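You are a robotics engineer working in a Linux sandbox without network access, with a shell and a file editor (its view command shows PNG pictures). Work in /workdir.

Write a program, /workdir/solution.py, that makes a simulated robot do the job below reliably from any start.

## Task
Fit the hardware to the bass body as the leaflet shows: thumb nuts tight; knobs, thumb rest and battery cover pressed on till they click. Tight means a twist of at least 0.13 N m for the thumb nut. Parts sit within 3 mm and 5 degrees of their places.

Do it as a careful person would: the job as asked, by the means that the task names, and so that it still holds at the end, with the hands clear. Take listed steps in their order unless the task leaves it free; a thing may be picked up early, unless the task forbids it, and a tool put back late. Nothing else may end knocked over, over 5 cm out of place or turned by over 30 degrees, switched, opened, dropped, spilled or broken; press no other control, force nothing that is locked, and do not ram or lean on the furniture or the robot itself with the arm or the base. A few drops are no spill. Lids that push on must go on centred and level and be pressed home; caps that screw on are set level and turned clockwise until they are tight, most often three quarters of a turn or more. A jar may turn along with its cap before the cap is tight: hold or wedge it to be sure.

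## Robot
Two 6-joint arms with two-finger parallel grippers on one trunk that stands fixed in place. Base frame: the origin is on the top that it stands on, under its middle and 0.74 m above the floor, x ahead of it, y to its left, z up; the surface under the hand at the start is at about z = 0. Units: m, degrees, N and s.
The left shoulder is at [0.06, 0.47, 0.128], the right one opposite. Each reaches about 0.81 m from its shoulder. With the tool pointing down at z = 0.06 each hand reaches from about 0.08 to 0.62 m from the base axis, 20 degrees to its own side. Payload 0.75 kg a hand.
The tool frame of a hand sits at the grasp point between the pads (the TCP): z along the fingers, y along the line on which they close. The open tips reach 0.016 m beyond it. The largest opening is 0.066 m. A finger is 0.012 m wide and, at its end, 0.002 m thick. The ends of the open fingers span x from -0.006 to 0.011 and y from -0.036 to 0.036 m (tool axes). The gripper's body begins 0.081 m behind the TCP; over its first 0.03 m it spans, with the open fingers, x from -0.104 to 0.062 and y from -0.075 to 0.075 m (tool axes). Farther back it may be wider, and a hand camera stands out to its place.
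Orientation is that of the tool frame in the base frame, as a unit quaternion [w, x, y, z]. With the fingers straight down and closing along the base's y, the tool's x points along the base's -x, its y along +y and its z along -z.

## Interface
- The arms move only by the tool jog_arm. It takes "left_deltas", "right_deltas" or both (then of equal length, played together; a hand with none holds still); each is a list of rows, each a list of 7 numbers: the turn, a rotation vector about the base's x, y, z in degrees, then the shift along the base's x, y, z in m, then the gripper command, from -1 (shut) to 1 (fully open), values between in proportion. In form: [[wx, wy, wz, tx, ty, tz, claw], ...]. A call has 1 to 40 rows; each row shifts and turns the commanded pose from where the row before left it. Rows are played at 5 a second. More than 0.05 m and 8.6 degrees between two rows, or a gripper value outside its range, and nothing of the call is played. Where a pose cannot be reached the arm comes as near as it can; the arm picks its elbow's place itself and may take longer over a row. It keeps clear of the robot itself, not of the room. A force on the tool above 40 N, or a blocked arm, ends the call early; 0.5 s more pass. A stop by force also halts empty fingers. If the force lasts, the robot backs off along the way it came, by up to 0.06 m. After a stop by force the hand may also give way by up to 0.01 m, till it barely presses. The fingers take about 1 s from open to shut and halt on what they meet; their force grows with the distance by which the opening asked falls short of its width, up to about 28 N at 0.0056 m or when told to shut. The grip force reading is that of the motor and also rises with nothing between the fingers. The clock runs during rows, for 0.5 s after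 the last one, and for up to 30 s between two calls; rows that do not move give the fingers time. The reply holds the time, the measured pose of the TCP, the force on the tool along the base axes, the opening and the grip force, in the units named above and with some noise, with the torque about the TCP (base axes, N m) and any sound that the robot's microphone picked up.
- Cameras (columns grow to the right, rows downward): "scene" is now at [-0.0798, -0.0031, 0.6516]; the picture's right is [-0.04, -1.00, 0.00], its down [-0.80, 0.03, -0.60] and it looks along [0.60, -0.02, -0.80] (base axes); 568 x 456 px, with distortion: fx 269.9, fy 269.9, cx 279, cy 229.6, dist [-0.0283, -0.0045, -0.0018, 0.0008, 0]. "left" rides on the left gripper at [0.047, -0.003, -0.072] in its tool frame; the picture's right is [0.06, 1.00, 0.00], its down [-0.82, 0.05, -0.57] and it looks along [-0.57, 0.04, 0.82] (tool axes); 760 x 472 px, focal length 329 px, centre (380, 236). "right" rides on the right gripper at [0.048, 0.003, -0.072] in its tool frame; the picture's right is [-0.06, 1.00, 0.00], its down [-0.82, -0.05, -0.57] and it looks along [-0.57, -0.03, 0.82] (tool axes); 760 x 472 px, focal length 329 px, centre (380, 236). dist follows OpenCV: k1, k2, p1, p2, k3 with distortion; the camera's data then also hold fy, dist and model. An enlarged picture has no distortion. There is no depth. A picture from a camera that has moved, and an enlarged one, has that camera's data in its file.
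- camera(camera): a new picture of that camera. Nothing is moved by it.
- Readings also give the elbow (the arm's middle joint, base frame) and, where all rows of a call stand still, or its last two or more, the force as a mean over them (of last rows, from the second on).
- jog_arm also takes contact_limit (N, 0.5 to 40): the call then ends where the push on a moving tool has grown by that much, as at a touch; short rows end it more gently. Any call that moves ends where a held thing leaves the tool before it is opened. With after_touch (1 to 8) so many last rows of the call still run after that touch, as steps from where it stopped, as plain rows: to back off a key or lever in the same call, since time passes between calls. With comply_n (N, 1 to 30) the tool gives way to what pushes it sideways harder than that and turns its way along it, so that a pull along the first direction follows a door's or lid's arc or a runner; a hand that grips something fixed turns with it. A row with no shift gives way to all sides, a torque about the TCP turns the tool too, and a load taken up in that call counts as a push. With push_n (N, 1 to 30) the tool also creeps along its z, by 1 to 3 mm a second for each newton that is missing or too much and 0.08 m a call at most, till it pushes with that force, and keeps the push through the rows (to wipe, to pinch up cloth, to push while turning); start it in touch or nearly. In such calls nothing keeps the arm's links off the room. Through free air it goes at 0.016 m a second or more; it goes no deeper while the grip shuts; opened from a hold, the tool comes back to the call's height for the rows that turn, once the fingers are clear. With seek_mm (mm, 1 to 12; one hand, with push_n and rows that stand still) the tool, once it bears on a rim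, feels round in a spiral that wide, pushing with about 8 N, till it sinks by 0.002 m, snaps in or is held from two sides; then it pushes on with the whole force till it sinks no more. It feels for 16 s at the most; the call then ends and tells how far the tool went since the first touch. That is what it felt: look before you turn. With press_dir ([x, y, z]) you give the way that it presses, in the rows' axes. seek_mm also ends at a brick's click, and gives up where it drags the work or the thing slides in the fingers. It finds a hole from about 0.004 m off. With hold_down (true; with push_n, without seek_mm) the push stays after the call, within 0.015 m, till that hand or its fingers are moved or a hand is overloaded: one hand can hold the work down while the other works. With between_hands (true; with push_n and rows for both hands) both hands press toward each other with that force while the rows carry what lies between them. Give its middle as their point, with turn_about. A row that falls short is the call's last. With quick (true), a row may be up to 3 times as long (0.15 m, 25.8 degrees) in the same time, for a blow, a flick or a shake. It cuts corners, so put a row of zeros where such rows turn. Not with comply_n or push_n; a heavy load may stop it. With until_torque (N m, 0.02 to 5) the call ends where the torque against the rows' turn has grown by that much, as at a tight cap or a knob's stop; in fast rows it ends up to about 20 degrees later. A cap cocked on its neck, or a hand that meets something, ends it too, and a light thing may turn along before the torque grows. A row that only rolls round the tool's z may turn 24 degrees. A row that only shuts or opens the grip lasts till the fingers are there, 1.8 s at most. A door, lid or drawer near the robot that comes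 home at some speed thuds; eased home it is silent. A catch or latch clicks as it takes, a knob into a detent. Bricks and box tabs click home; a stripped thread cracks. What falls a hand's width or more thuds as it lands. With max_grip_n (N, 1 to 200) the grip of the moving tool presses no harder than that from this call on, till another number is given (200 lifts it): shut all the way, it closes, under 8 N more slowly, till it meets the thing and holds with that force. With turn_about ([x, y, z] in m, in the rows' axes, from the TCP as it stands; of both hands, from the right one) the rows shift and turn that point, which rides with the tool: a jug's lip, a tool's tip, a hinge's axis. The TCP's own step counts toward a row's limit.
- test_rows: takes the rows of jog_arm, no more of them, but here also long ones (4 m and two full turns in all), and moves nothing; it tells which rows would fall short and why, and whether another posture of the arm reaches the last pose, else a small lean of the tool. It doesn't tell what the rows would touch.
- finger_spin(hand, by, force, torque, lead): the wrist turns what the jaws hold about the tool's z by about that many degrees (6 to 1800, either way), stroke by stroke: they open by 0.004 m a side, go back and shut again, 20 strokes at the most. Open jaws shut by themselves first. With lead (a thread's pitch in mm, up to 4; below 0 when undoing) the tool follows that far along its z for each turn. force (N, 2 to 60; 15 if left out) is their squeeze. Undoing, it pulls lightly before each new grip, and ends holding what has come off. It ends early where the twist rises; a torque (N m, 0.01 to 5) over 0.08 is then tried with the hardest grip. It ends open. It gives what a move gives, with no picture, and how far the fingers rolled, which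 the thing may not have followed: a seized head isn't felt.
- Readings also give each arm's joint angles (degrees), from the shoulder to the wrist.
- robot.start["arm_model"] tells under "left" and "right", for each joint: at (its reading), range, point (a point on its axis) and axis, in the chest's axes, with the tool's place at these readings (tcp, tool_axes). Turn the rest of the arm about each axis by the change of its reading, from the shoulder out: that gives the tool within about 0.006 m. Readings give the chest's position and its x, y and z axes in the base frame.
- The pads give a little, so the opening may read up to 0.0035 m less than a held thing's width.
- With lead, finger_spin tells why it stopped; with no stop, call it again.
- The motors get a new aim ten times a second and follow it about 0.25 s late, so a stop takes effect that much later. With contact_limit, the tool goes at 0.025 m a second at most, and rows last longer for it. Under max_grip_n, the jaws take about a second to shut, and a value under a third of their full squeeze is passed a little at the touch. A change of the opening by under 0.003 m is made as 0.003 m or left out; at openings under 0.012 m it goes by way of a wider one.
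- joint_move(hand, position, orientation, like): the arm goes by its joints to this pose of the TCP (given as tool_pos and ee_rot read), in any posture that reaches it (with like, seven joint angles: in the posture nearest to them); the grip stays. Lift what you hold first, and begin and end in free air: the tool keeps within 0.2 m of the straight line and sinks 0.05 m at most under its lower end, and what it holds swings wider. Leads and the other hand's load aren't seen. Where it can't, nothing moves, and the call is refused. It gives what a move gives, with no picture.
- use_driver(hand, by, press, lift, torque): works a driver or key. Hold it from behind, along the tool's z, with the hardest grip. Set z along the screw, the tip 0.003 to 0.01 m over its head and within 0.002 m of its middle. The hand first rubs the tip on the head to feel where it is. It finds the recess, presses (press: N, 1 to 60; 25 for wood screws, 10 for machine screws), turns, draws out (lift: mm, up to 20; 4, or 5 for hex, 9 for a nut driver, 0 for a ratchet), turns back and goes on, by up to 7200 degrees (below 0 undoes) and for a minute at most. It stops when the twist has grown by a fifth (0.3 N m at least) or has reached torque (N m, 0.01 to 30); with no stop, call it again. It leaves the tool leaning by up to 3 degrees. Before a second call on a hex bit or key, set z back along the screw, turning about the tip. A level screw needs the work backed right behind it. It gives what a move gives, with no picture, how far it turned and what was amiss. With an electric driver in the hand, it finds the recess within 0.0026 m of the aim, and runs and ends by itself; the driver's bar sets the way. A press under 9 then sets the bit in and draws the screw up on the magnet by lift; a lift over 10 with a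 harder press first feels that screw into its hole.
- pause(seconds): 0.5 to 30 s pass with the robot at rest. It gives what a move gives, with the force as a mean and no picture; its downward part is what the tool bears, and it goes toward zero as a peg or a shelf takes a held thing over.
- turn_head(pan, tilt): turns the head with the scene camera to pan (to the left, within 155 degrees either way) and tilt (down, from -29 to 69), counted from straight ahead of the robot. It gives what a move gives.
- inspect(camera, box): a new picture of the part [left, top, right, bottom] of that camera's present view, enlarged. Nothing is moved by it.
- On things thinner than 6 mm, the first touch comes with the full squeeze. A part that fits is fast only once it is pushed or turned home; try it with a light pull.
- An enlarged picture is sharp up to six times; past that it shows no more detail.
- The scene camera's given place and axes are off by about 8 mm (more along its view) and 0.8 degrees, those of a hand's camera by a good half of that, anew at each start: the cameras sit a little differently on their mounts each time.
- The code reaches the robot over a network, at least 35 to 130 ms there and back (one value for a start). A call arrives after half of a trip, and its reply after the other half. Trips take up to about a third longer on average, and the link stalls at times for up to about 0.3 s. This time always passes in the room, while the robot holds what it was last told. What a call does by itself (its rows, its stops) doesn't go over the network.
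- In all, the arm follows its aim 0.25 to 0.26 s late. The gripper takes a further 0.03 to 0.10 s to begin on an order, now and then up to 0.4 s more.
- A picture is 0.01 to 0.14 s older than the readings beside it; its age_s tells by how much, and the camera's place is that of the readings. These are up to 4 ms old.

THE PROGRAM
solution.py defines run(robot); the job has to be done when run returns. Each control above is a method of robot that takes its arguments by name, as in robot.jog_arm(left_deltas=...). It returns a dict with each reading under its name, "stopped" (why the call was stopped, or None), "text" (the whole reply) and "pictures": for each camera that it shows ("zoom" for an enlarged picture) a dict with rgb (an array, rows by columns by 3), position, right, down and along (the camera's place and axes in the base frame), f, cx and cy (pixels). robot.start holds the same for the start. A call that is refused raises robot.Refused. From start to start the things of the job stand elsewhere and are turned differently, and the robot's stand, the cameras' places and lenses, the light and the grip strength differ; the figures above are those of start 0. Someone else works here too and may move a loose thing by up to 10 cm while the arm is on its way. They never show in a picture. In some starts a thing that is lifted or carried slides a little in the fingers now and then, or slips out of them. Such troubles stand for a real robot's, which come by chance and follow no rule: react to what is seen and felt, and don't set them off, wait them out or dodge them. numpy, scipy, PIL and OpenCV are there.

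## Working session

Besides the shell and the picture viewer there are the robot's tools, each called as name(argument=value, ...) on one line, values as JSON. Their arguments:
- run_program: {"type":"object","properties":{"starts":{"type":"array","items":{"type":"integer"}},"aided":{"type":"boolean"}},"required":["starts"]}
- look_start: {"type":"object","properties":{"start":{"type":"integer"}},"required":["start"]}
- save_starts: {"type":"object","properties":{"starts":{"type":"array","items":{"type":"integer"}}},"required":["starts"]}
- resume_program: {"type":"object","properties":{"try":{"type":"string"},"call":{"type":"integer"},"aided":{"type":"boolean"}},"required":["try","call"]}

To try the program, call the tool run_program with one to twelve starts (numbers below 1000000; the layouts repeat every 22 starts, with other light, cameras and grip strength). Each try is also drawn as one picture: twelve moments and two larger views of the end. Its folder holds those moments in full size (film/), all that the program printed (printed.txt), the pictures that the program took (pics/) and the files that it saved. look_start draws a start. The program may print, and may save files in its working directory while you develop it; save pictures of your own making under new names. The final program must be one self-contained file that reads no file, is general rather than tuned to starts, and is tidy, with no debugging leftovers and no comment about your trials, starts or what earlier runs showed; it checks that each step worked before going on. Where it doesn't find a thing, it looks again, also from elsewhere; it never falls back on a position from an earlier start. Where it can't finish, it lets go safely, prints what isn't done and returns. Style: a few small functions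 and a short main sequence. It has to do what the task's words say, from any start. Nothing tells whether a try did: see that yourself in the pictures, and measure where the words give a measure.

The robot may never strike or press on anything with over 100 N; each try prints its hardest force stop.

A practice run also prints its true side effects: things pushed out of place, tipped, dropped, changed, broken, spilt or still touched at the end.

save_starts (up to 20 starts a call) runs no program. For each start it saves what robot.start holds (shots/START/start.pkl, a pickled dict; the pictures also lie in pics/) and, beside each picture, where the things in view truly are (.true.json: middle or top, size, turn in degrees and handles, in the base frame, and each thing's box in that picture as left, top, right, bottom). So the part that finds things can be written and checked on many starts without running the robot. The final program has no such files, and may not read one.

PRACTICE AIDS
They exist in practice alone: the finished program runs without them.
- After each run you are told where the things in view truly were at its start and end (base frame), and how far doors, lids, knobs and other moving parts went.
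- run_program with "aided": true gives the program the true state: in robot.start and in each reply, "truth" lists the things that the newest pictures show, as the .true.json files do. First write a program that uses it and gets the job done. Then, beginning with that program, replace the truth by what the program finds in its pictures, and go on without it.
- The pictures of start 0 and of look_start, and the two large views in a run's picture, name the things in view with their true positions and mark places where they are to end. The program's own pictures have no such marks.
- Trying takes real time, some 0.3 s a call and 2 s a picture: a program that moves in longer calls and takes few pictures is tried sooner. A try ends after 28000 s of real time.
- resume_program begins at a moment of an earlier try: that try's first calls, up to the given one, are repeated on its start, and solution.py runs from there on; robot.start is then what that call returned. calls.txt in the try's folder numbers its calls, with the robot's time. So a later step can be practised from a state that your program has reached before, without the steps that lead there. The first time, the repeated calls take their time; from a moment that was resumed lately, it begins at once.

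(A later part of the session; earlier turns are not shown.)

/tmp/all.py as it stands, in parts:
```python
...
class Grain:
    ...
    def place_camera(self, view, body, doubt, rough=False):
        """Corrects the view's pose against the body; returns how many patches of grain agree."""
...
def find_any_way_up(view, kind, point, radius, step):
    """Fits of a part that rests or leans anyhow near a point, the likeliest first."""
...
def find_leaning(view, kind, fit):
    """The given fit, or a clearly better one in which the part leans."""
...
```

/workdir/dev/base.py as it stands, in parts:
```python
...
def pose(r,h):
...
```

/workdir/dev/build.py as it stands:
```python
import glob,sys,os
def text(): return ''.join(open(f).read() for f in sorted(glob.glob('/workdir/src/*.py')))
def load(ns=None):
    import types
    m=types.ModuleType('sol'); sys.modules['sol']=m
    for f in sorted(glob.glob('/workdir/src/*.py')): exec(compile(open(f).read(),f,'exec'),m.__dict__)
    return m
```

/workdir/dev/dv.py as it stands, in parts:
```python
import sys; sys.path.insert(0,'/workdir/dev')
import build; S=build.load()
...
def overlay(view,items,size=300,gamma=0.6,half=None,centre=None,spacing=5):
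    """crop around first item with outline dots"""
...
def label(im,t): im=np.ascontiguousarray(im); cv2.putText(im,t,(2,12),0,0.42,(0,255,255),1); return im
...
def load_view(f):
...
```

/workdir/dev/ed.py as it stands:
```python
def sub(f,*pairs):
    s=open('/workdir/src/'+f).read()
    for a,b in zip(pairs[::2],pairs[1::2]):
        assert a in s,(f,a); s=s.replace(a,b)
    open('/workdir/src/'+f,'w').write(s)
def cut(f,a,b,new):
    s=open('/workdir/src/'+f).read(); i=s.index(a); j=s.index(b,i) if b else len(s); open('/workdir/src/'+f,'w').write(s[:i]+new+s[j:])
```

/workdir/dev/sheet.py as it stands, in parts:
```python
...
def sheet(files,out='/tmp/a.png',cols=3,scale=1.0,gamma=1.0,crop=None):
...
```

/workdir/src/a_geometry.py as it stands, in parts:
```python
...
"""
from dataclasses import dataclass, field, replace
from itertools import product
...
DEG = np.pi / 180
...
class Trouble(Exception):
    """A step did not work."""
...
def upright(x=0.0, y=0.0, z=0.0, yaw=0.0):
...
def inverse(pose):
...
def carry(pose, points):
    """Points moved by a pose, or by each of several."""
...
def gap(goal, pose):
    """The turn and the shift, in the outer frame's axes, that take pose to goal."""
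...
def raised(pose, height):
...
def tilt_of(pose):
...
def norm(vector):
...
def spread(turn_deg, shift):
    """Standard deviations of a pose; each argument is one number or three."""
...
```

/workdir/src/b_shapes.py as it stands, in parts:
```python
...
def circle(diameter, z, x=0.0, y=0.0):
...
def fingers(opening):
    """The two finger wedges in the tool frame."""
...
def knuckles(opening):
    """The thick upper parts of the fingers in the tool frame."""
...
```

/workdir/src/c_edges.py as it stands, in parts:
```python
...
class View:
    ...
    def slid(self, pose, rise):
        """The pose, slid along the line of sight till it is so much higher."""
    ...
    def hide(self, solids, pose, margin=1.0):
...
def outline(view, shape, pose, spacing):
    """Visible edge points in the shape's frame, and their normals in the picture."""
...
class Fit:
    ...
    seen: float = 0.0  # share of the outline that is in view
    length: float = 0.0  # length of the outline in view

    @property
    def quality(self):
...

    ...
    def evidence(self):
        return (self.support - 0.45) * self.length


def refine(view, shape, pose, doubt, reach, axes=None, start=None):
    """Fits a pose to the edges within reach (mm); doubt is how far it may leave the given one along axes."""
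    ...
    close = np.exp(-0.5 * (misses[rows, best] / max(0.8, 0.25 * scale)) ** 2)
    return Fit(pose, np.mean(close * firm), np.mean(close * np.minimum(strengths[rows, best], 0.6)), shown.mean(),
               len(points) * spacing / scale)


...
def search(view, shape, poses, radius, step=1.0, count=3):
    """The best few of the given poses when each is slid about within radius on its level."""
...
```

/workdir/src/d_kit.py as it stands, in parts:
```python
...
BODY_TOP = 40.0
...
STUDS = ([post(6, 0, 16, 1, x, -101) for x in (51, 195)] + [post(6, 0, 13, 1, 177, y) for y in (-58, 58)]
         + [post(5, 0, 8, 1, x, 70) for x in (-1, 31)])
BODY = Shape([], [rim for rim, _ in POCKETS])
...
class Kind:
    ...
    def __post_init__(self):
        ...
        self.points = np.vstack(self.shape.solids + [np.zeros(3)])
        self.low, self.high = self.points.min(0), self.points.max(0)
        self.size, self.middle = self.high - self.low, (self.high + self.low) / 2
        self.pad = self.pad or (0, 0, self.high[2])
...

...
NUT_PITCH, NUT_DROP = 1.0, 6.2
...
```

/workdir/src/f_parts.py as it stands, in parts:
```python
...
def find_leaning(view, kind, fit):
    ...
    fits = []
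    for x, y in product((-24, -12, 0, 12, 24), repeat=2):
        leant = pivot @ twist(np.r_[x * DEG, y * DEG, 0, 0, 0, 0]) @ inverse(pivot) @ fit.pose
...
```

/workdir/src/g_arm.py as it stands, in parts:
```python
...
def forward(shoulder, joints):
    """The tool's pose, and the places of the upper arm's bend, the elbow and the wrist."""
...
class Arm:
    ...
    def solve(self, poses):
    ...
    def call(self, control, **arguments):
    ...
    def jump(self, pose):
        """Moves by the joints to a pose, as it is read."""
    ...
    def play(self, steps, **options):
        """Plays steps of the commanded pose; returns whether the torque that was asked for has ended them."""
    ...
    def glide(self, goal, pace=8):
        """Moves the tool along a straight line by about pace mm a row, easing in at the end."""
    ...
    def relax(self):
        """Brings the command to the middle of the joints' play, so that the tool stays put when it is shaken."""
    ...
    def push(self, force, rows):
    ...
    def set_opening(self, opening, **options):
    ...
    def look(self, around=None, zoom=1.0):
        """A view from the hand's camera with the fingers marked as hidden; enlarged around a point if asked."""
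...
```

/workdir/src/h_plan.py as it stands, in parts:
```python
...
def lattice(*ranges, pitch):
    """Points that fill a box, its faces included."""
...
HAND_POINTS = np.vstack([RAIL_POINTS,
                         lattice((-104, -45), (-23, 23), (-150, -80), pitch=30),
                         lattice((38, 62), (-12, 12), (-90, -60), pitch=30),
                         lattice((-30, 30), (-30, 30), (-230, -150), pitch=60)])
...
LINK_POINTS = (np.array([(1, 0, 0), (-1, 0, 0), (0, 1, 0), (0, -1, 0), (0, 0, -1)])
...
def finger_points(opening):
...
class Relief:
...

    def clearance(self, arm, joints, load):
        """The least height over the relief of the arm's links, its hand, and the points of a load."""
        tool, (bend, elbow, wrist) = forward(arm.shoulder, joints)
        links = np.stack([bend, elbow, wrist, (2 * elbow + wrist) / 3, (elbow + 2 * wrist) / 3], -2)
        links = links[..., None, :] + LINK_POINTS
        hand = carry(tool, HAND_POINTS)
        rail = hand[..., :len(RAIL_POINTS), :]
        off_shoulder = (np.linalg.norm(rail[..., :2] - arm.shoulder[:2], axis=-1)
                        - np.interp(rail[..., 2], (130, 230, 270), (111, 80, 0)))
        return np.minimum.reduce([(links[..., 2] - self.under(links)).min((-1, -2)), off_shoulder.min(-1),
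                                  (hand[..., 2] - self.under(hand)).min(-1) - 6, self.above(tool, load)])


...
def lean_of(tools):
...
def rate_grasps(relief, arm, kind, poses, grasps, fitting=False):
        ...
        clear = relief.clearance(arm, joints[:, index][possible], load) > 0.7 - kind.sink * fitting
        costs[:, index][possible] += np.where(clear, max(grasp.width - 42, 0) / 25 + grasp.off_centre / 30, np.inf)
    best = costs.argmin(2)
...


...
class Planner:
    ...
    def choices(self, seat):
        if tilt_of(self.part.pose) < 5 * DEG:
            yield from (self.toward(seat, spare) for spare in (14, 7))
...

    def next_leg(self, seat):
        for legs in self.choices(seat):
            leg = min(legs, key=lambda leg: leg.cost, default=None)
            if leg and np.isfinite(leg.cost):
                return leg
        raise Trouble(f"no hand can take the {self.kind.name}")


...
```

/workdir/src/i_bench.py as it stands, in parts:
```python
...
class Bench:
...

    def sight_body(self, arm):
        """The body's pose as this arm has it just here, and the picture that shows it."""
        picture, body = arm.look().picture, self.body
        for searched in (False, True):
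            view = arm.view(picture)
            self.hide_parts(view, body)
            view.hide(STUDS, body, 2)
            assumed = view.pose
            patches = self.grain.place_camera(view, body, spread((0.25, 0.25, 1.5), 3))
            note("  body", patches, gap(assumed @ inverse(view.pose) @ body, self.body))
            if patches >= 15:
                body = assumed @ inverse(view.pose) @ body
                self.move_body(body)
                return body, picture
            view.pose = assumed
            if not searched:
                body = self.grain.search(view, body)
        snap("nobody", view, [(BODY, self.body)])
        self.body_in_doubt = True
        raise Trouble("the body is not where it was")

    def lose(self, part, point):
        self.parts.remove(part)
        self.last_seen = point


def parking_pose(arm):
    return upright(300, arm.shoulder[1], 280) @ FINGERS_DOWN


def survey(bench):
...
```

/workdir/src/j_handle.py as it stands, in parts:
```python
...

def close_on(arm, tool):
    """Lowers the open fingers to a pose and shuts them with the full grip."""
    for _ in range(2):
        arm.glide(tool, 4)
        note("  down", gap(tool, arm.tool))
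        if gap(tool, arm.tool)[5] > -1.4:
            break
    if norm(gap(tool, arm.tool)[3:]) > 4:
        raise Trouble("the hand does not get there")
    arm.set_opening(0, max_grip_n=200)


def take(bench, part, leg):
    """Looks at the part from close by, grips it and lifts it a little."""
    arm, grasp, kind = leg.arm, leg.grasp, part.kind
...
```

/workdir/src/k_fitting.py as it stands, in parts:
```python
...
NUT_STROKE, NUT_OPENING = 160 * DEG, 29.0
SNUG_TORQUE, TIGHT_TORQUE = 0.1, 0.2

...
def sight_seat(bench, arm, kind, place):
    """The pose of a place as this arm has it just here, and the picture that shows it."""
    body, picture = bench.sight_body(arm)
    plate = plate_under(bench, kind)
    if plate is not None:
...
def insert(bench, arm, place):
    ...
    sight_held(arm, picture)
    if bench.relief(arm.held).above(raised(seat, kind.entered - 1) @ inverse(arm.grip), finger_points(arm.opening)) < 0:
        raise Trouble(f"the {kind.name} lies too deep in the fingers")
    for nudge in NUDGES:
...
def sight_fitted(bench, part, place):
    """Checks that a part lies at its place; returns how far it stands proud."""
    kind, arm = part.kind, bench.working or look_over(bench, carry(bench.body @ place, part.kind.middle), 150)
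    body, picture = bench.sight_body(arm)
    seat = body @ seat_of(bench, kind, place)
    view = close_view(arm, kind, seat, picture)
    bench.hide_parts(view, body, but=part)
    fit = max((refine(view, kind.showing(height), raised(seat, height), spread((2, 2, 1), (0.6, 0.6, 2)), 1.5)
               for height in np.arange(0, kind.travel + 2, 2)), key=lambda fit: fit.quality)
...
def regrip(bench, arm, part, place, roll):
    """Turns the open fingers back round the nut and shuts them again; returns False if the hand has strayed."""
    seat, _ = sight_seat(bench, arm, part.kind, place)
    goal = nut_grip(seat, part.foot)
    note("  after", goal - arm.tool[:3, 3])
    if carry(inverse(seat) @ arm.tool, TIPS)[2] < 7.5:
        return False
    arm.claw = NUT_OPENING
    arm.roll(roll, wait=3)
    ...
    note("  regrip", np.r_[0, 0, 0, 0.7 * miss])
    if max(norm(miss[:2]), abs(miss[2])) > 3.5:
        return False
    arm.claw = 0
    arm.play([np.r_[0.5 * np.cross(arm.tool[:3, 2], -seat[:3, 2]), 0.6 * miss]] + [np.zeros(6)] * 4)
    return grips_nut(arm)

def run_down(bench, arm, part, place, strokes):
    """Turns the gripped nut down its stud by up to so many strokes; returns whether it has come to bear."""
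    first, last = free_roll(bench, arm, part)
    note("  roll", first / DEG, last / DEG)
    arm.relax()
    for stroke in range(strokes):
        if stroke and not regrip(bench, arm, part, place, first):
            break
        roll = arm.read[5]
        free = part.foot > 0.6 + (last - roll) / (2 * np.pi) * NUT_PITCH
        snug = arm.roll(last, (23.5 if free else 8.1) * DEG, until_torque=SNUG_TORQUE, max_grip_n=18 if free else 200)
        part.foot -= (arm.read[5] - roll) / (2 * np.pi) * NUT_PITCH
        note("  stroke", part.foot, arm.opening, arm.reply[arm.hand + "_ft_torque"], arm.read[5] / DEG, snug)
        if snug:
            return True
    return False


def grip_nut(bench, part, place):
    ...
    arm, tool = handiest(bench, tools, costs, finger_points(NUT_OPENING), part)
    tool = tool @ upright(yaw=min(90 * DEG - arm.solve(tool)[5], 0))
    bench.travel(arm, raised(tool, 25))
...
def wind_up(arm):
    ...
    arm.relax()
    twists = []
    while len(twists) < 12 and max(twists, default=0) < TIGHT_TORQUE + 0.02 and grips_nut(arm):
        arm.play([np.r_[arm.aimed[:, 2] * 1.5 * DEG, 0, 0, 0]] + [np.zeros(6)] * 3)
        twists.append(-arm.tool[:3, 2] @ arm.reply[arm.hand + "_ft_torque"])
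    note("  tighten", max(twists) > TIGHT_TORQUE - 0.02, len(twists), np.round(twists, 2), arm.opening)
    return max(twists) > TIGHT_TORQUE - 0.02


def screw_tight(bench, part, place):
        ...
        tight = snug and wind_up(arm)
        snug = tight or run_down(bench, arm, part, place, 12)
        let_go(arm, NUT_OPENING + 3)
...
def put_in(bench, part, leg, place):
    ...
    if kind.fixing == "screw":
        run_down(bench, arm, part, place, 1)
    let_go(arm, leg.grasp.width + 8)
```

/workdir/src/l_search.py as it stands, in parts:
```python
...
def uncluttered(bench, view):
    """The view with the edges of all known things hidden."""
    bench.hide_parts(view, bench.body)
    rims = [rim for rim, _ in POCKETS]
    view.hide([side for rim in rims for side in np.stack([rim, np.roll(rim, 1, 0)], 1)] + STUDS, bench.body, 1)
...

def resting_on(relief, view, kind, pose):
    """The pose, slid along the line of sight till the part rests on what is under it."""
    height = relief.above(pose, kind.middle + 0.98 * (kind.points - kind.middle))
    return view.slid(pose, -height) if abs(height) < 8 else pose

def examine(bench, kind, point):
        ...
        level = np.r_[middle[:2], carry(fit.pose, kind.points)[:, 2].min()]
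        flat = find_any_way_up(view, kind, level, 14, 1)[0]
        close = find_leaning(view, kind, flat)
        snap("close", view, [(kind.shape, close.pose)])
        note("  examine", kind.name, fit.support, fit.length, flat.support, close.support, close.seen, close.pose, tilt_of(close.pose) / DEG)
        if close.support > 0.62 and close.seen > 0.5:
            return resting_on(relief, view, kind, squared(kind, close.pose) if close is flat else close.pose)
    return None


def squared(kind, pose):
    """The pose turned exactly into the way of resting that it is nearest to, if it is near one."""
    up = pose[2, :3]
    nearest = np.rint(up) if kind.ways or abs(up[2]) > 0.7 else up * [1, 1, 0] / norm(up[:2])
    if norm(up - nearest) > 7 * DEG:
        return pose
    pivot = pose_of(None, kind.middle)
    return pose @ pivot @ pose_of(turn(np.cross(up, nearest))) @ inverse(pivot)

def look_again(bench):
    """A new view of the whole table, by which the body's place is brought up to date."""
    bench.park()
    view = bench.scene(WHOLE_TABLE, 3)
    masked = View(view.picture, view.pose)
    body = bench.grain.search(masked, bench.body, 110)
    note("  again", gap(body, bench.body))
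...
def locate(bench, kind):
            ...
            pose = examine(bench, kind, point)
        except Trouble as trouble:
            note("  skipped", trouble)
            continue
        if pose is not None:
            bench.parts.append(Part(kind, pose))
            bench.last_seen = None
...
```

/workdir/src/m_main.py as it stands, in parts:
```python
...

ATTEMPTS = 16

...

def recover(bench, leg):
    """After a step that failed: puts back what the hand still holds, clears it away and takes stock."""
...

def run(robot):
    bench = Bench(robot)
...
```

```bash
cd /workdir && cp -r src /tmp/src_026
cat > /tmp/e1.py <<'E'
import sys; sys.path.insert(0,'/workdir/dev')
from ed import *
sub('a_geometry.py','from dataclasses','from contextlib import suppress\nfrom dataclasses')
# battery size
sub('d_kit.py','''        self.low, self.high = self.points.min(0), self.points.max(0)
''','''        self.high = np.abs(self.points).max(0)
        self.low = self.high * [-1, -1, 0]
''')
# all-round support
sub('c_edges.py','''    length: float = 0.0  # length of the outline in view
''','''    length: float = 0.0  # length of the outline in view
    all_round: float = 0.0  # the support in the direction in which it is weakest
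''','''    return Fit(pose, np.mean(close * firm), np.mean(close * np.minimum(strengths[rows, best], 0.6)), shown.mean(),
               len(points) * spacing / scale)
''','''    facing = (normals @ circle(2, 0)[:, :2].T) ** 4
    return Fit(pose, np.mean(close * firm), np.mean(close * np.minimum(strengths[rows, best], 0.6)), shown.mean(),
               len(points) * spacing / scale, np.min(close * firm @ facing / (facing.sum(0) + 1)))
''')
# planner
sub('h_plan.py','''    def clearance(self, arm, joints, load):
        """The least height over the relief of the arm's links, its hand, and the points of a load."""
        tool, (bend, elbow, wrist) = forward(arm.shoulder, joints)
        links = np.stack([bend, elbow, wrist, (2 * elbow + wrist) / 3, (elbow + 2 * wrist) / 3], -2)
        links = links[..., None, :] + LINK_POINTS
        hand = carry(tool, HAND_POINTS)
''','''    def under_links(self, arm, joints, girth=1.0):
        """The least height of the arm's links over the relief."""
        bend, elbow, wrist = forward(arm.shoulder, joints)[1]
        links = np.stack([bend, elbow, wrist, (2 * elbow + wrist) / 3, (elbow + 2 * wrist) / 3], -2)
        links = links[..., None, :] + girth * LINK_POINTS
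        return (links[..., 2] - self.under(links)).min((-1, -2))

    def clearance(self, arm, joints, load):
        """The least height over the relief of the arm's links, its hand, and the points of a load."""
        tool = forward(arm.shoulder, joints)[0]
        hand = carry(tool, HAND_POINTS)
''','''np.minimum.reduce([(links[..., 2] - self.under(links)).min((-1, -2)), off_shoulder.min(-1),''',
'''np.minimum.reduce([self.under_links(arm, joints), off_shoulder.min(-1),''',
'''        costs[:, index][possible] += np.where(clear, max(grasp.width - 42, 0) / 25 +''',
'''        clear &= relief.under_links(arm, arm.solve(backed_off(tools[:, index][possible], 45)), 1.04) > 0
        costs[:, index][possible] += np.where(clear, max(grasp.width - 42, 0) / 8 +''',
'tilt_of(self.part.pose) < 5 * DEG','tilt_of(self.part.pose) < 10 * DEG',
'''    def next_leg(self, seat):
''','''    def next_leg(self, seat):
        """The best leg, or None if no hand can take the part."""
''','''        raise Trouble(f"no hand can take the {self.kind.name}")
''','''        return None
''')
# sighting the body
cut('i_bench.py','    def sight_body','    def lose','''    def sight_body(self, arm):
        """The body's pose as this arm has it just here, or None if too little of it is seen; and the picture."""
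        for second_look in (False, True):
            view, body = arm.look(), self.body
            self.hide_parts(view, body)
            view.hide(STUDS, body, 2)
            if second_look:
                body = self.grain.search(view, body)
                view = arm.view(view.picture)
                self.hide_parts(view, body)
                view.hide(STUDS, body, 2)
            assumed = view.pose
            patches = self.grain.place_camera(view, body, spread((0.25, 0.25, 1.5), 3))
            body = assumed @ inverse(view.pose) @ body
            note("  body", patches, gap(body, self.body))
            if patches >= 15 and (second_look or abs(body[2, 3] - BODY_TOP) < 4):
                self.move_body(body)
                return body, view.picture
            arm.call("pause", seconds=0.5)
        snap("nobody", view, [(BODY, self.body)])
        return None, view.picture

    def locate_body(self, arm):
        body, picture = self.sight_body(arm)
        if body is None:
            self.body_in_doubt = True
            raise Trouble("the body is not where it was")
        return body, picture

''')
cut('j_handle.py','def close_on','def take','''def close_on(arm, tool):
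    """Lowers the open fingers to a pose and shuts them with the full grip."""
    for _ in range(3):
        arm.glide(tool, 4)
        miss = gap(tool, arm.tool)
        note("  down", miss)
        if -1.4 < miss[5] < 2.5:
            break
    if max(norm(miss[3:5]), abs(miss[5])) > 3.5:
        raise Trouble("the hand does not get there")
    arm.set_opening(0, max_grip_n=200)


''')
sub('k_fitting.py','''    body, picture = bench.sight_body(arm)
    plate =''','''    body, picture = bench.locate_body(arm)
    plate =''',
'''    if bench.relief(arm.held).above(raised(seat, kind.entered - 1) @ inverse(arm.grip), finger_points(arm.opening)) < 0:
''','''    entered = raised(bench.body @ place, kind.entered - 1) @ inverse(arm.grip)
    if bench.relief(arm.held).above(entered, finger_points(arm.opening)) < 0:
''',
'''    kind, arm = part.kind, bench.working or look_over(bench, carry(bench.body @ place, part.kind.middle), 150)
    body, picture = bench.sight_body(arm)
''','''    kind, arm = part.kind, bench.working
    body, picture = bench.sight_body(arm) if arm else (None, None)
    if body is None:
        arm = look_over(bench, carry(bench.body @ place, kind.middle), 150)
        body, picture = bench.locate_body(arm)
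''',
'''    seat, _ = sight_seat(bench, arm, part.kind, place)
    goal = nut_grip(seat, part.foot)
    note("  after", goal - arm.tool[:3, 3])
    if carry(inverse(seat) @ arm.tool, TIPS)[2] < 7.5:
        return False
''','''    body, _ = bench.sight_body(arm)
    seat = (bench.body if body is None else body) @ place
    goal = nut_grip(seat, part.foot)
    note("  after", goal - arm.tool[:3, 3])
    swept = bench.body @ place @ inverse(seat) @ arm.tool @ part.kind.turns
    if bench.relief(part).above(swept, finger_points(NUT_OPENING)).min() < 0.5:
        return False
''',
'''    if max(norm(miss[:2]), abs(miss[2])) > 3.5:
        return False
    arm.claw = 0
''','''    if norm(miss[:2]) > 3.5 or not -3.5 < miss[2] < 6:
        return False
    arm.claw = 0
''',
'''def run_down(bench, arm, part, place, strokes):
    """Turns the gripped nut down its stud by up to so many strokes; returns whether it has come to bear."""
    first, last = free_roll(bench, arm, part)
    note("  roll", first / DEG, last / DEG)
    arm.relax()
    for stroke in range(strokes):
        if stroke and not regrip(bench, arm, part, place, first):
            break
        roll = arm.read[5]
        free = part.foot > 0.6 + (last - roll) / (2 * np.pi) * NUT_PITCH
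        snug = arm.roll(last, (23.5 if free else 8.1) * DEG, until_torque=SNUG_TORQUE, max_grip_n=18 if free else 200)
        part.foot -= (arm.read[5] - roll) / (2 * np.pi) * NUT_PITCH
        note("  stroke", part.foot, arm.opening, arm.reply[arm.hand + "_ft_torque"], arm.read[5] / DEG, snug)
        if snug:
            return True
    return False
''','''def stroke(arm, part, last, **options):
    """Turns the gripped nut on till the last joint is at an angle; returns whether it has come to bear."""
    roll = arm.read[5]
    free = part.foot > 0.6 + (last - roll) / (2 * np.pi) * NUT_PITCH
    snug = arm.roll(last, (23.5 if free else 8.1) * DEG, until_torque=SNUG_TORQUE, max_grip_n=18 if free else 200,
                    **options)
    part.foot -= (arm.read[5] - roll) / (2 * np.pi) * NUT_PITCH
    note("  stroke", part.foot, arm.opening, arm.reply[arm.hand + "_ft_torque"], arm.read[5] / DEG, snug, arm.tool)
    return snug


def run_down(bench, arm, part, place):
    """Turns the gripped nut down its stud stroke by stroke; returns whether it has come to bear."""
    first, last = free_roll(bench, arm, part)
    note("  roll", first / DEG, last / DEG)
    arm.relax()
    for _ in range(12):
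        if stroke(arm, part, last):
            return True
        if not regrip(bench, arm, part, place, first):
            break
    return False
''','run_down(bench, arm, part, place, 12)','run_down(bench, arm, part, place)',
'''        run_down(bench, arm, part, place, 1)
''','''        part.foot = NUT_DROP
        stroke(arm, part, free_roll(bench, arm, part)[1], push_n=3, press_dir=[0, 0, -1])
''',
'''    twists = []
    while len(twists) < 12 and max(twists, default=0) < TIGHT_TORQUE + 0.02 and grips_nut(arm):
        arm.play([np.r_[arm.aimed[:, 2] * 1.5 * DEG, 0, 0, 0]] + [np.zeros(6)] * 3)
        twists.append(-arm.tool[:3, 2] @ arm.reply[arm.hand + "_ft_torque"])
    note("  tighten", max(twists) > TIGHT_TORQUE - 0.02, len(twists), np.round(twists, 2), arm.opening)
    return max(twists) > TIGHT_TORQUE - 0.02
''','''    twists = [0]
    while len(twists) < 26 and max(twists) < TIGHT_TORQUE + 0.03 and grips_nut(arm):
        arm.play([np.r_[arm.aimed[:, 2] * (2.5 if twists[-1] < 0.13 else 1.5) * DEG, 0, 0, 0]] + [np.zeros(6)] * 3)
        twists.append(-arm.tool[:3, 2] @ arm.reply[arm.hand + "_ft_torque"])
    note("  tighten", max(twists) > TIGHT_TORQUE, len(twists), np.round(twists, 2).tolist(), arm.opening)
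    return max(twists) > TIGHT_TORQUE
''','SNUG_TORQUE, TIGHT_TORQUE = 0.1, 0.2','SNUG_TORQUE, TIGHT_TORQUE = 0.1, 0.19',
'''    tool = tool @ upright(yaw=min(90 * DEG - arm.solve(tool)[5], 0))''','''    tool = tool @ upright(yaw=min(90 * DEG - arm.solve(tool)[5], 0))''')
E
python3 /tmp/e1.py; sed -n 1,53p dev/dv.py
```

```text
import sys; sys.path.insert(0,'/workdir/dev')
import build; S=build.load()
globals().update({k:v for k,v in S.__dict__.items() if not k.startswith('__')})
import pickle,glob,json,time,os
import data as D
from sheet import sheet
np.set_printoptions(precision=2,suppress=True,linewidth=160)
def mm(C): C=C.copy(); C[:3,3]*=1000; return C
def campose(p): return mm(D.cam_pose(p))
def toolpose(r,h): return mm(D.read_pose(r,h))
def sh(d): return f"{np.round(np.degrees(d[:3]),2)} {np.round(d[3:],2)}"
def overlay(view,items,size=300,gamma=0.6,half=None,centre=None,spacing=5):
    """crop around first item with outline dots"""
    shape,pose=items[0][:2]
    u=view.project(carry(pose,np.vstack(shape.solids+shape.marks)))
    u=np.clip(u,-10,np.array(view.rgb.shape[1::-1])+10)
    c=(u.max(0)+u.min(0))/2 if centre is None else centre; half=half or (u.max(0)-u.min(0)).max()*0.6+4; k=size/(2*half)
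    M=np.array([[k,0,size/2-k*c[0]],[0,k,size/2-k*c[1]]])
    im=cv2.warpAffine(view.rgb,M,(size,size),flags=cv2.INTER_CUBIC); im=(255*(im/255.)**gamma).astype(np.uint8)
    for j,it in enumerate(items):
        P,n=outline(view,it[0],it[1],max(spacing/k,1)); u=view.project(carry(it[1],P)); ok=view.shows(u)
        for p in (u@M[:,:2].T+M[:,2])[ok]:
            x,y=np.rint(p).astype(int)
            if 0<=x<size and 0<=y<size: im[y,x]=it[2] if len(it)>2 else (0,255,0)
    return im
def label(im,t): im=np.ascontiguousarray(im); cv2.putText(im,t,(2,12),0,0.42,(0,255,255),1); return im
def fit_params(make,theta,obs,doubt,rounds=4,reach=1.0,sig=None,verbose=True):
    """obs: list of [view,pose,extra]; make(theta dict, extra)->Shape; joint LS on params and poses"""
    names=list(theta); t=np.array([theta[k] for k in names],float); t0=t.copy(); sig=np.array([(sig or {}).get(k,3.0) for k in names])
    priors=[o[1].copy() for o in obs]
    for it in range(rounds):
        H=np.diag(1/sig**2); g=-(t-t0)/sig**2; sup=[]
        for o,pr in zip(obs,priors):
            view=o[0]; shp=make(dict(zip(names,t)),o[2]); F=refine(view,shp,pr,doubt,reach,start=o[1]); o[1]=F.pose; sup.append(F.support)
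            sc=view.scale(o[1][:3,3]); P,n=outline(view,shp,o[1],3); Pw=carry(o[1],P); u=view.project(Pw); ok=view.shows(u); Pw,u,n=Pw[ok],u[ok],n[ok]
            w=max(2,reach*sc*(1-it/rounds)); pl,st=edge_peaks(view,u,n,int(1.5*w)+1); b=np.argmax(st*np.exp(-.5*(pl/w)**2),1); r=np.arange(len(u)); d=pl[r,b]; s=st[r,b]
            wt=0.3*s*s/(s*s+.05**2)/(1+(d/w*1.5)**2)**2
            Jp=pixel_rates(view,Pw,n,o[1][:3,3])*doubt; Jt=[]
            from scipy.spatial import cKDTree
            for k in range(len(t)):
                t2=t.copy(); t2[k]+=0.05; P2,n2=outline(view,make(dict(zip(names,t2)),o[2]),o[1],0.7); u2=view.project(carry(o[1],P2))
                if k==0: P1,n1=outline(view,shp,o[1],0.7); u1=view.project(carry(o[1],P1)); j1=cKDTree(np.c_[u1,n1*3]).query(np.c_[u,n*3])[1]; base=((u1[j1]-u)*n1[j1]).sum(1)
                j=cKDTree(np.c_[u2,n2*3]).query(np.c_[u,n*3])[1]; Jt.append(np.clip((((u2[j]-u)*n2[j]).sum(1)-base)/0.05,-2.5*sc,2.5*sc))
            Jt=np.array(Jt).T; A=Jp.T*wt@Jp+np.eye(6); B=Jt.T*wt@Jp; kn=gap(o[1],pr)/doubt
            H+=Jt.T*wt@Jt-B@np.linalg.solve(A,B.T); g+=Jt.T@(wt*d)-B@np.linalg.solve(A,Jp.T@(wt*d)-kn)
        t=t+np.linalg.solve(H,g)
    sd=np.sqrt(np.diag(np.linalg.inv(H)))
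    if verbose: print(' '.join(f'{k}={v:.2f}({s:.2f})' for k,v,s in zip(names,t,sd)),'| sup',np.round(sup,2))
    return dict(zip(names,t))
NAMES={'preamp module':'preamp','block battery':'battery','dome knob':'knob'}
def truths(tr): return [(NAMES.get(t['name'],t['name']),upright(t['centre'][0]*1000,t['centre'][1]*1000,t['foot_top_z'][0]*1000,t['yaw']*DEG)) for t in tr if t['name']!='bass body']
def load_view(f):
    png,pic,pose,hid,extra=pickle.load(open(f,'rb')); v=View(dict(pic,rgb=cv2.imdecode(png,1)),pose); v.hidden=cv2.imdecode(hid,0); return v,extra
```

```bash
cd /workdir && cat > /tmp/e2.py <<'E'
import sys; sys.path.insert(0,'/workdir/dev')
from ed import *
sub('l_search.py','''    """The view with the edges of all known things hidden."""
    bench.hide_parts(view, bench.body)
''','''    """The view with the edges of all known things hidden; the faces of the large ones stay in view."""
    for part in bench.parts:
        shape, large = part.kind.shape, part.kind.size.max() > WIDEST_GRASP
        view.hide(outline(view, shape, part.pose, 2)[0][:, None] if large else shape.solids, part.pose, 1)
''','''< 8 else pose''','''< 14 else pose''',
'''        flat = find_any_way_up(view, kind, level, 14, 1)[0]
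''','''        flat = squared(kind, find_any_way_up(view, kind, level, 14, 1)[0].pose)
        flat = refine(view, kind.shape, flat, spread((0.2, 0.2, 3), 5), 1.5)
''','''        if close.support > 0.62 and close.seen > 0.5:
            return resting_on(relief, view, kind, squared(kind, close.pose) if close is flat else close.pose)
''','''        if close.support > 0.62 and close.all_round > 0.45 and close.seen > 0.4:
            return resting_on(relief, view, kind, close.pose)
''','''that it is nearest to, if it is near one."""
    up = pose[2, :3]
    nearest = np.rint(up) if kind.ways or abs(up[2]) > 0.7 else up * [1, 1, 0] / norm(up[:2])
    if norm(up - nearest) > 7 * DEG:
        return pose
''','''that it is nearest to."""
    up = pose[2, :3]
    nearest = np.sign(up) * (np.abs(up) == np.abs(up).max())
    if not kind.ways and not nearest[2]:
        nearest = up * [1, 1, 0] / norm(up[:2])
''','close.support, close.seen,','close.support, close.all_round, close.seen,')
sub('c_edges.py','return (self.support - 0.45) * self.length','return (0.6 * self.support + 0.4 * self.all_round - 0.4) * self.length')
E
python3 /tmp/e2.py; cat > dev/texam.py <<'E'
from dv import *
import harness as H
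run,ck,name=sys.argv[1:4]
b,_=pickle.load(open(f'/workdir/runs/{run}/ck_{ck}.pkl','rb')); K={k.name:k for k in KINDS}
for p in b.parts: p.kind=K[p.kind.name]
kind=K[name]; ims=[]
for n in sys.argv[4:]:
    f=glob.glob(f'/workdir/runs/{run}/view_{int(n):04d}_*')[0]; v,ex=load_view(f); old=ex[1][0]
    v.hidden[:]=0; a=b.arms[1]; tool=v.pose@inverse(a.eye); v.hide(fingers(66)+knuckles(66),tool,0.4); uncluttered(b,v); t=time.time()
    mid=carry(old,kind.middle)
    if 'examine' in f:
        fits=sorted([fit for z in (0,40) for fit in find_any_way_up(v,kind,np.r_[mid[:2],z],70,2)],key=lambda f:-f.evidence)[:3]
        im=overlay(v,[(kind.shape,f.pose) for f in fits],half=120,size=400)
    else:
        lev=np.r_[mid[:2],carry(old,kind.points)[:,2].min()]
        flat=refine(v,kind.shape,squared(kind,find_any_way_up(v,kind,lev,14,1)[0].pose),spread((.2,.2,3),5),1.5); close=find_leaning(v,kind,flat); fits=[flat,close]
        im=overlay(v,[(kind.shape,close.pose)],size=400)
    ims.append(label(im,n)); print(n,round(time.time()-t,1),[(np.round([f.support,f.all_round,f.seen,f.evidence,tilt_of(f.pose)/DEG],2).tolist(),np.round(carry(f.pose,kind.middle)).tolist()) for f in fits])
sheet(ims,cols=4)
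E
cd dev; python3 texam.py 026_start33 8 "thumb nut" 724 726 728 855 857 997
```

```text
724 0.7 [([0.55, 0.46, 0.78, 13.26, 89.21], [443.0, -49.0, 50.0]), ([0.56, 0.41, 0.81, 11.99, 0.74], [465.0, -36.0, 8.0]), ([0.53, 0.46, 0.7, 10.4, 0.3], [442.0, -49.0, 49.0])]
726 0.6 [([0.39, 0.25, 0.8, -8.13, 84.13], [457.0, -34.0, 15.0]), ([0.39, 0.25, 0.8, -8.13, 84.13], [457.0, -34.0, 15.0])]
728 0.6 [([0.51, 0.4, 0.73, 7.47, 22.92], [439.0, -53.0, 56.0]), ([0.76, 0.67, 0.71, 35.85, 39.94], [439.0, -49.0, 53.0])]
855 0.7 [([0.68, 0.53, 0.5, 9.17, 89.97], [158.0, 62.0, 10.0]), ([0.64, 0.51, 0.48, 7.79, 90.08], [157.0, 63.0, 10.0]), ([0.47, 0.38, 1.0, 4.86, 91.28], [215.0, 45.0, 10.0])]
857 0.5 [([0.64, 0.16, 0.84, 3.67, 92.16], [146.0, 45.0, 62.0]), ([0.64, 0.16, 0.84, 3.67, 92.16], [146.0, 45.0, 62.0])]
997 0.5 [([0.57, 0.1, 0.71, -1.08, 88.16], [505.0, 53.0, 49.0]), ([0.57, 0.1, 0.71, -1.08, 88.16], [505.0, 53.0, 49.0])]
```

View /tmp/a.png

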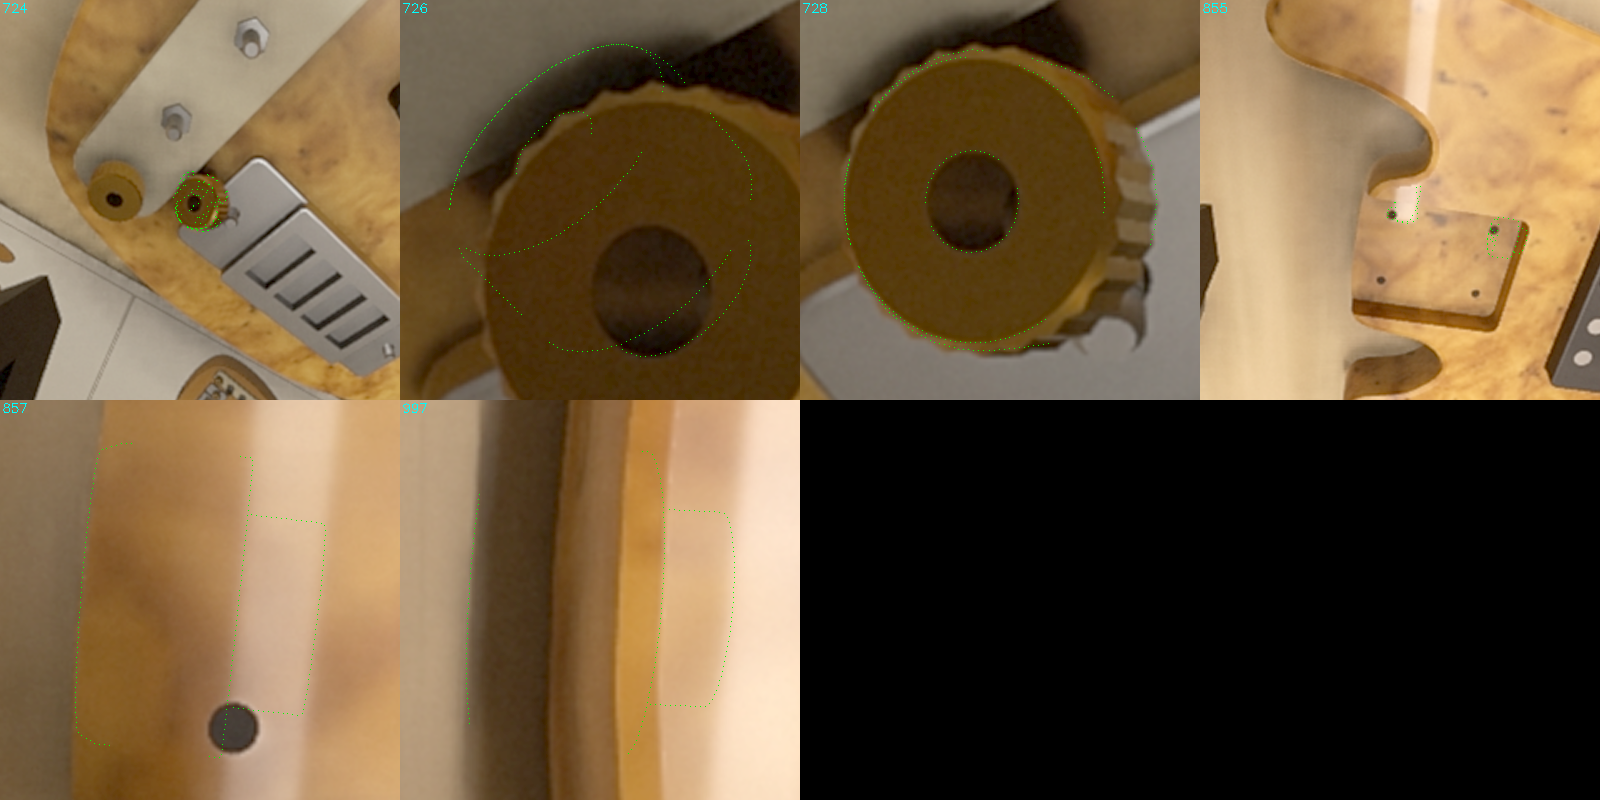

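```bash
cd /workdir && cat > /tmp/e3.py <<'E'
import sys; sys.path.insert(0,'/workdir/dev')
from ed import *
sub('l_search.py','np.cross(up, nearest)','np.cross(nearest, up)')
sub('f_parts.py','product((-24, -12, 0, 12, 24), repeat=2)','product(range(-36, 37, 12), repeat=2)')
cut('l_search.py','def resting_on','def squared','''def hovering(relief, kind, pose):
    """How far a part in this pose would be above what is under it."""
    return relief.above(pose, kind.middle + 0.98 * (kind.points - kind.middle))


def confirm(bench, relief, kind, rough):
    """The pose of a part that a fit from afar suggests, as seen from close by, or None."""
    middle = carry(rough, kind.middle)
    view = uncluttered(bench, close_view(look_over(bench, middle, 150), kind, rough, most=2))
    flat = find_any_way_up(view, kind, np.r_[middle[:2], carry(rough, kind.points)[:, 2].min()], 14, 1)[0]
    flat = refine(view, kind.shape, squared(kind, flat.pose), spread((0.2, 0.2, 3), 5), 1.5)
    fit = find_leaning(view, kind, flat)
    height = hovering(relief, kind, fit.pose)
    snap("close", view, [(kind.shape, fit.pose)])
    note("  examine", kind.name, flat.support, fit.support, fit.all_round, fit.seen, fit.pose, tilt_of(fit.pose) / DEG, height)
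    if fit.support < 0.62 or fit.all_round < 0.42 or fit.seen < 0.4:
        return None
    return view.slid(fit.pose, -height) if abs(height) < (10 if fit is flat else 3) else fit.pose


def examine(bench, kind, point):
    """The pose of a part that lies near a point, whichever way up, or None."""
    relief = bench.relief()
    around = relief.under(lattice(*[(middle - SEARCH_RADIUS, middle + SEARCH_RADIUS) for middle in point[:2]], pitch=20))
    levels = [z for z in (0, BODY_TOP) if (around == z).any()] or [BODY_TOP]
    view = uncluttered(bench, look_over(bench, np.r_[point[:2], levels[-1]], 230).look())
    fits = [fit for z in levels for fit in find_any_way_up(view, kind, np.r_[point[:2], z], SEARCH_RADIUS, 2)
            if fit.support > 0.48 and fit.all_round > 0.3]
    fits.sort(key=lambda fit: -fit.evidence + max(abs(hovering(relief, kind, fit.pose)) - 20, 0) / 2)
    snap("examine", view, [(kind.shape, fit.pose) for fit in fits[:3]] or [(BODY, bench.body)], half=200, size=500)
    tried = []
    for fit in fits:
        middle = carry(fit.pose, kind.middle)
        if len(tried) < 2 and all(norm(middle - other) > 20 for other in tried):
            tried.append(middle)
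            pose = confirm(bench, relief, kind, fit.pose)
            if pose is not None:
                return pose
    return None


''')
cut('m_main.py','def recover','def run(','''def put_back(bench, arm):
    """Sets what the hand still holds back where it lay, or else down where the hand is, and lets go."""
    arm.call("pause", seconds=1)
    with suppress(Trouble):
        if holds(arm):
            arm.glide(within_reach(arm, raised(arm.tool, 20)), 4)
            set_down(bench, arm, arm.held.pose, arm.opening + 10)
    with suppress(Trouble):
        if holds(arm):
            arm.push(3, 25)
    if arm.held is not None:
        bench.lose(arm.held, carry(arm.tool, TIPS))
    let_go(arm, arm.opening + 10 * (arm.claw == 0))


def recover(bench):
    """After a step that failed: empties the hand, clears it away and takes stock."""
    arm = bench.working
    if arm is not None:
        arm.mishaps.append(arm.tool)
        with suppress(Trouble):
            put_back(bench, arm)
        arm.held = None
        withdraw(bench, arm)
    if bench.body_in_doubt:
        look_again(bench)


def withdraw(bench, arm):
    """Parks the hand and gives it a fresh command there; rises first where no way is clear."""
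    for _ in range(3):
        with suppress(Trouble):
            bench.park()
            arm.jump(parking_pose(arm))
            return
        with suppress(Trouble):
            arm.glide(within_reach(arm, raised(arm.tool, 50)))


def advance(bench, part, place):
    """Carries a loose part one leg nearer to its place."""
    kind = part.kind
    leg = Planner(bench.relief(part), bench.arms, part).next_leg(bench.body @ seat_of(bench, kind, place))
    if leg is None:
        bench.lose(part, part.pose[:3, 3])
        raise Trouble(f"no hand can take the {kind.name}")
    note("LEG", kind.name, leg.arm.hand, leg.grasp.width, lean_of(leg.goal @ leg.grasp.tool) / DEG, leg.final, leg.start, leg.goal, leg.cost)
    take(bench, part, leg)
    if leg.final:
        put_in(bench, part, leg, place)
    else:
        set_down(bench, leg.arm, leg.goal, leg.grasp.opening)


def fill(bench, kind, place):
    """Fits a part to one place, by as many legs and attempts as it takes; returns whether that is done."""
    part = None
    for arm in bench.arms:
        arm.mishaps = []
    for _ in range(ATTEMPTS):
        try:
            if part not in bench.parts:
                part = next_part(bench, kind, place)
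            if part is None:
                return False
            if part.place is None:
                advance(bench, part, place)
            if part.place is not None:
                (screw_tight if kind.fixing == "screw" else press_home)(bench, part, place)
                return True
        except Trouble as trouble:
            note("TROUBLE", kind.name, trouble)
            recover(bench)
    return False


''')
sub('m_main.py','ATTEMPTS = 16','ATTEMPTS = 24','''        bench.park()
    except Trouble as trouble:
        print(f"Stopped: {trouble}")
''','''    except Trouble as trouble:
        print(f"Stopped: {trouble}")
    if bench.working is not None:
        withdraw(bench, bench.working)
''')
E
python3 /tmp/e3.py; cd dev; python3 texam.py 026_start33 8 "thumb nut" 728; python3 tplan.py 2>&1 | cut -c1-260
```

```text
728 1.0 [([0.47, 0.39, 0.7, 3.88, 0.08], [440.0, -52.0, 52.0]), ([0.77, 0.7, 0.69, 37.8, 38.49], [439.0, -48.0, 53.0])]
22 8 [385.  39.] -90  bay:L0R4, prp:L0R0, pip:L0,L0R0, coe:R0, bre:R0, tht:R0,R0,R0,R8R0, sae:R0,R0,R0,R0, knb:L0,L0R0,L8R0, tht:L8, bar:L32R4,
23 6 [371.  36.] -89  bay:L0R0, prp:L8(5.4), pip:L0,L0R0, coe:R0, bre:R0, tht:R0,R0,R0,R0, sae:R0,R0,R0,R0, knb:L0,L0R0,L0R0, tht:L4, bar:L0R0,
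24 6 [382.  63.] -90  bay:L0R8, prp:L0, pip:L0,L24R0, coe:R0, bre:R0, tht:R0,R0,R0,R0, sae:R0,R0,R0,R4, knb:L0,L0,L0R0, tht:L0, bar:L0R8,
25 7 [363.  38.] -89  bay:L0R0, prp:L0R0, pip:L0,L0R0, coe:R0, bre:R0, tht:R0,R0,R0,R8R0, sae:R0,R0,R0,R0, knb:L0,L0R0,L16R0, tht:L4, bar:L0R0,
26 5 [264.   3.] -3  bay:L0, prp:L0R0, pip:L0,L0, coe:R8, bre:R8(4.7), tht:R0,R0,R0,R0L0, sae:R0,R8,R8,R0L4, knb:L0R0,L0R0,L0R0, tht:L0, bar:L16,
27 8 [371.  16.] -87  bay:L0R0, prp:L0R0, pip:L0,L0R0, coe:R0, bre:R0, tht:R0,R0,R0,R0, sae:R0,R0,R24R0,R0, knb:L4,L0R0,L0R0, tht:L8, bar:L0R0,
28 5 [282.  35.] -88  bay:L0R0, prp:L0R0, pip:L0,L0, coe:R40o61R0, bre:R0, tht:R0,R0,R0,R8R0, sae:R8,R24R0,R0,R0, knb:L0,L0,L8R0, tht:L0, bar:L0R0,
29 5 [341.  50.] -176  bay:L0, prp:L0, pip:L16,L0, coe:R0L0, bre:R0, tht:R0L0,R0L0,R0,R0, sae:R0,R0,R0,R24R0, knb:L0,L8,L0, tht:L0, bar:L0,
30 4 [243. -17.] -3  bay:L0, prp:L8R0, pip:L0,L0, coe:R4, bre:R0, tht:R0,R0,R0,R0L0, sae:R0,R0,R4,R8, knb:L0R0,L0R0,L8R0, tht:L0, bar:L0,
31 4 [330.  81.] -89  bay:L0R4, prp:L24L0, pip:L0,L0, coe:R24L0, bre:R0, tht:R0,R0,R0,R0, sae:R0,R0,R0,R0, knb:L0,L0,L4, tht:L0, bar:L8,
32 5 [361.  66.] -88  bay:L0R8, prp:L0, pip:L0,L0, coe:R32R0, bre:R0, tht:R0,R0,R0,R0, sae:R0,R0,R0,R0, knb:L0,L0,L0R0, tht:L0, bar:L24(4.8),
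33 7 [253.  29.] 0  bay:L8, prp:L0R0, pip:L0,L0, coe:R0, bre:R16(6.0), tht:R0,R0,R24R0,R0L0, sae:R8,R16,R0L0,R0L0, knb:L0R0,L32R0,L0R0, tht:L0, bar:L0,
MB 336
```

```bash
cd /workdir && cp /tmp/full.py solution.py && cat solution.py && free -m && nproc
```

```text
import sys; sys.path.insert(0,'/workdir/dev')
import harness as H
def run(robot): H.main(robot,H.S.run)
               total        used        free      shared  buff/cache   available
Mem:            3984         375        3491          13         358        3609
Swap:              0           0           0
2
```

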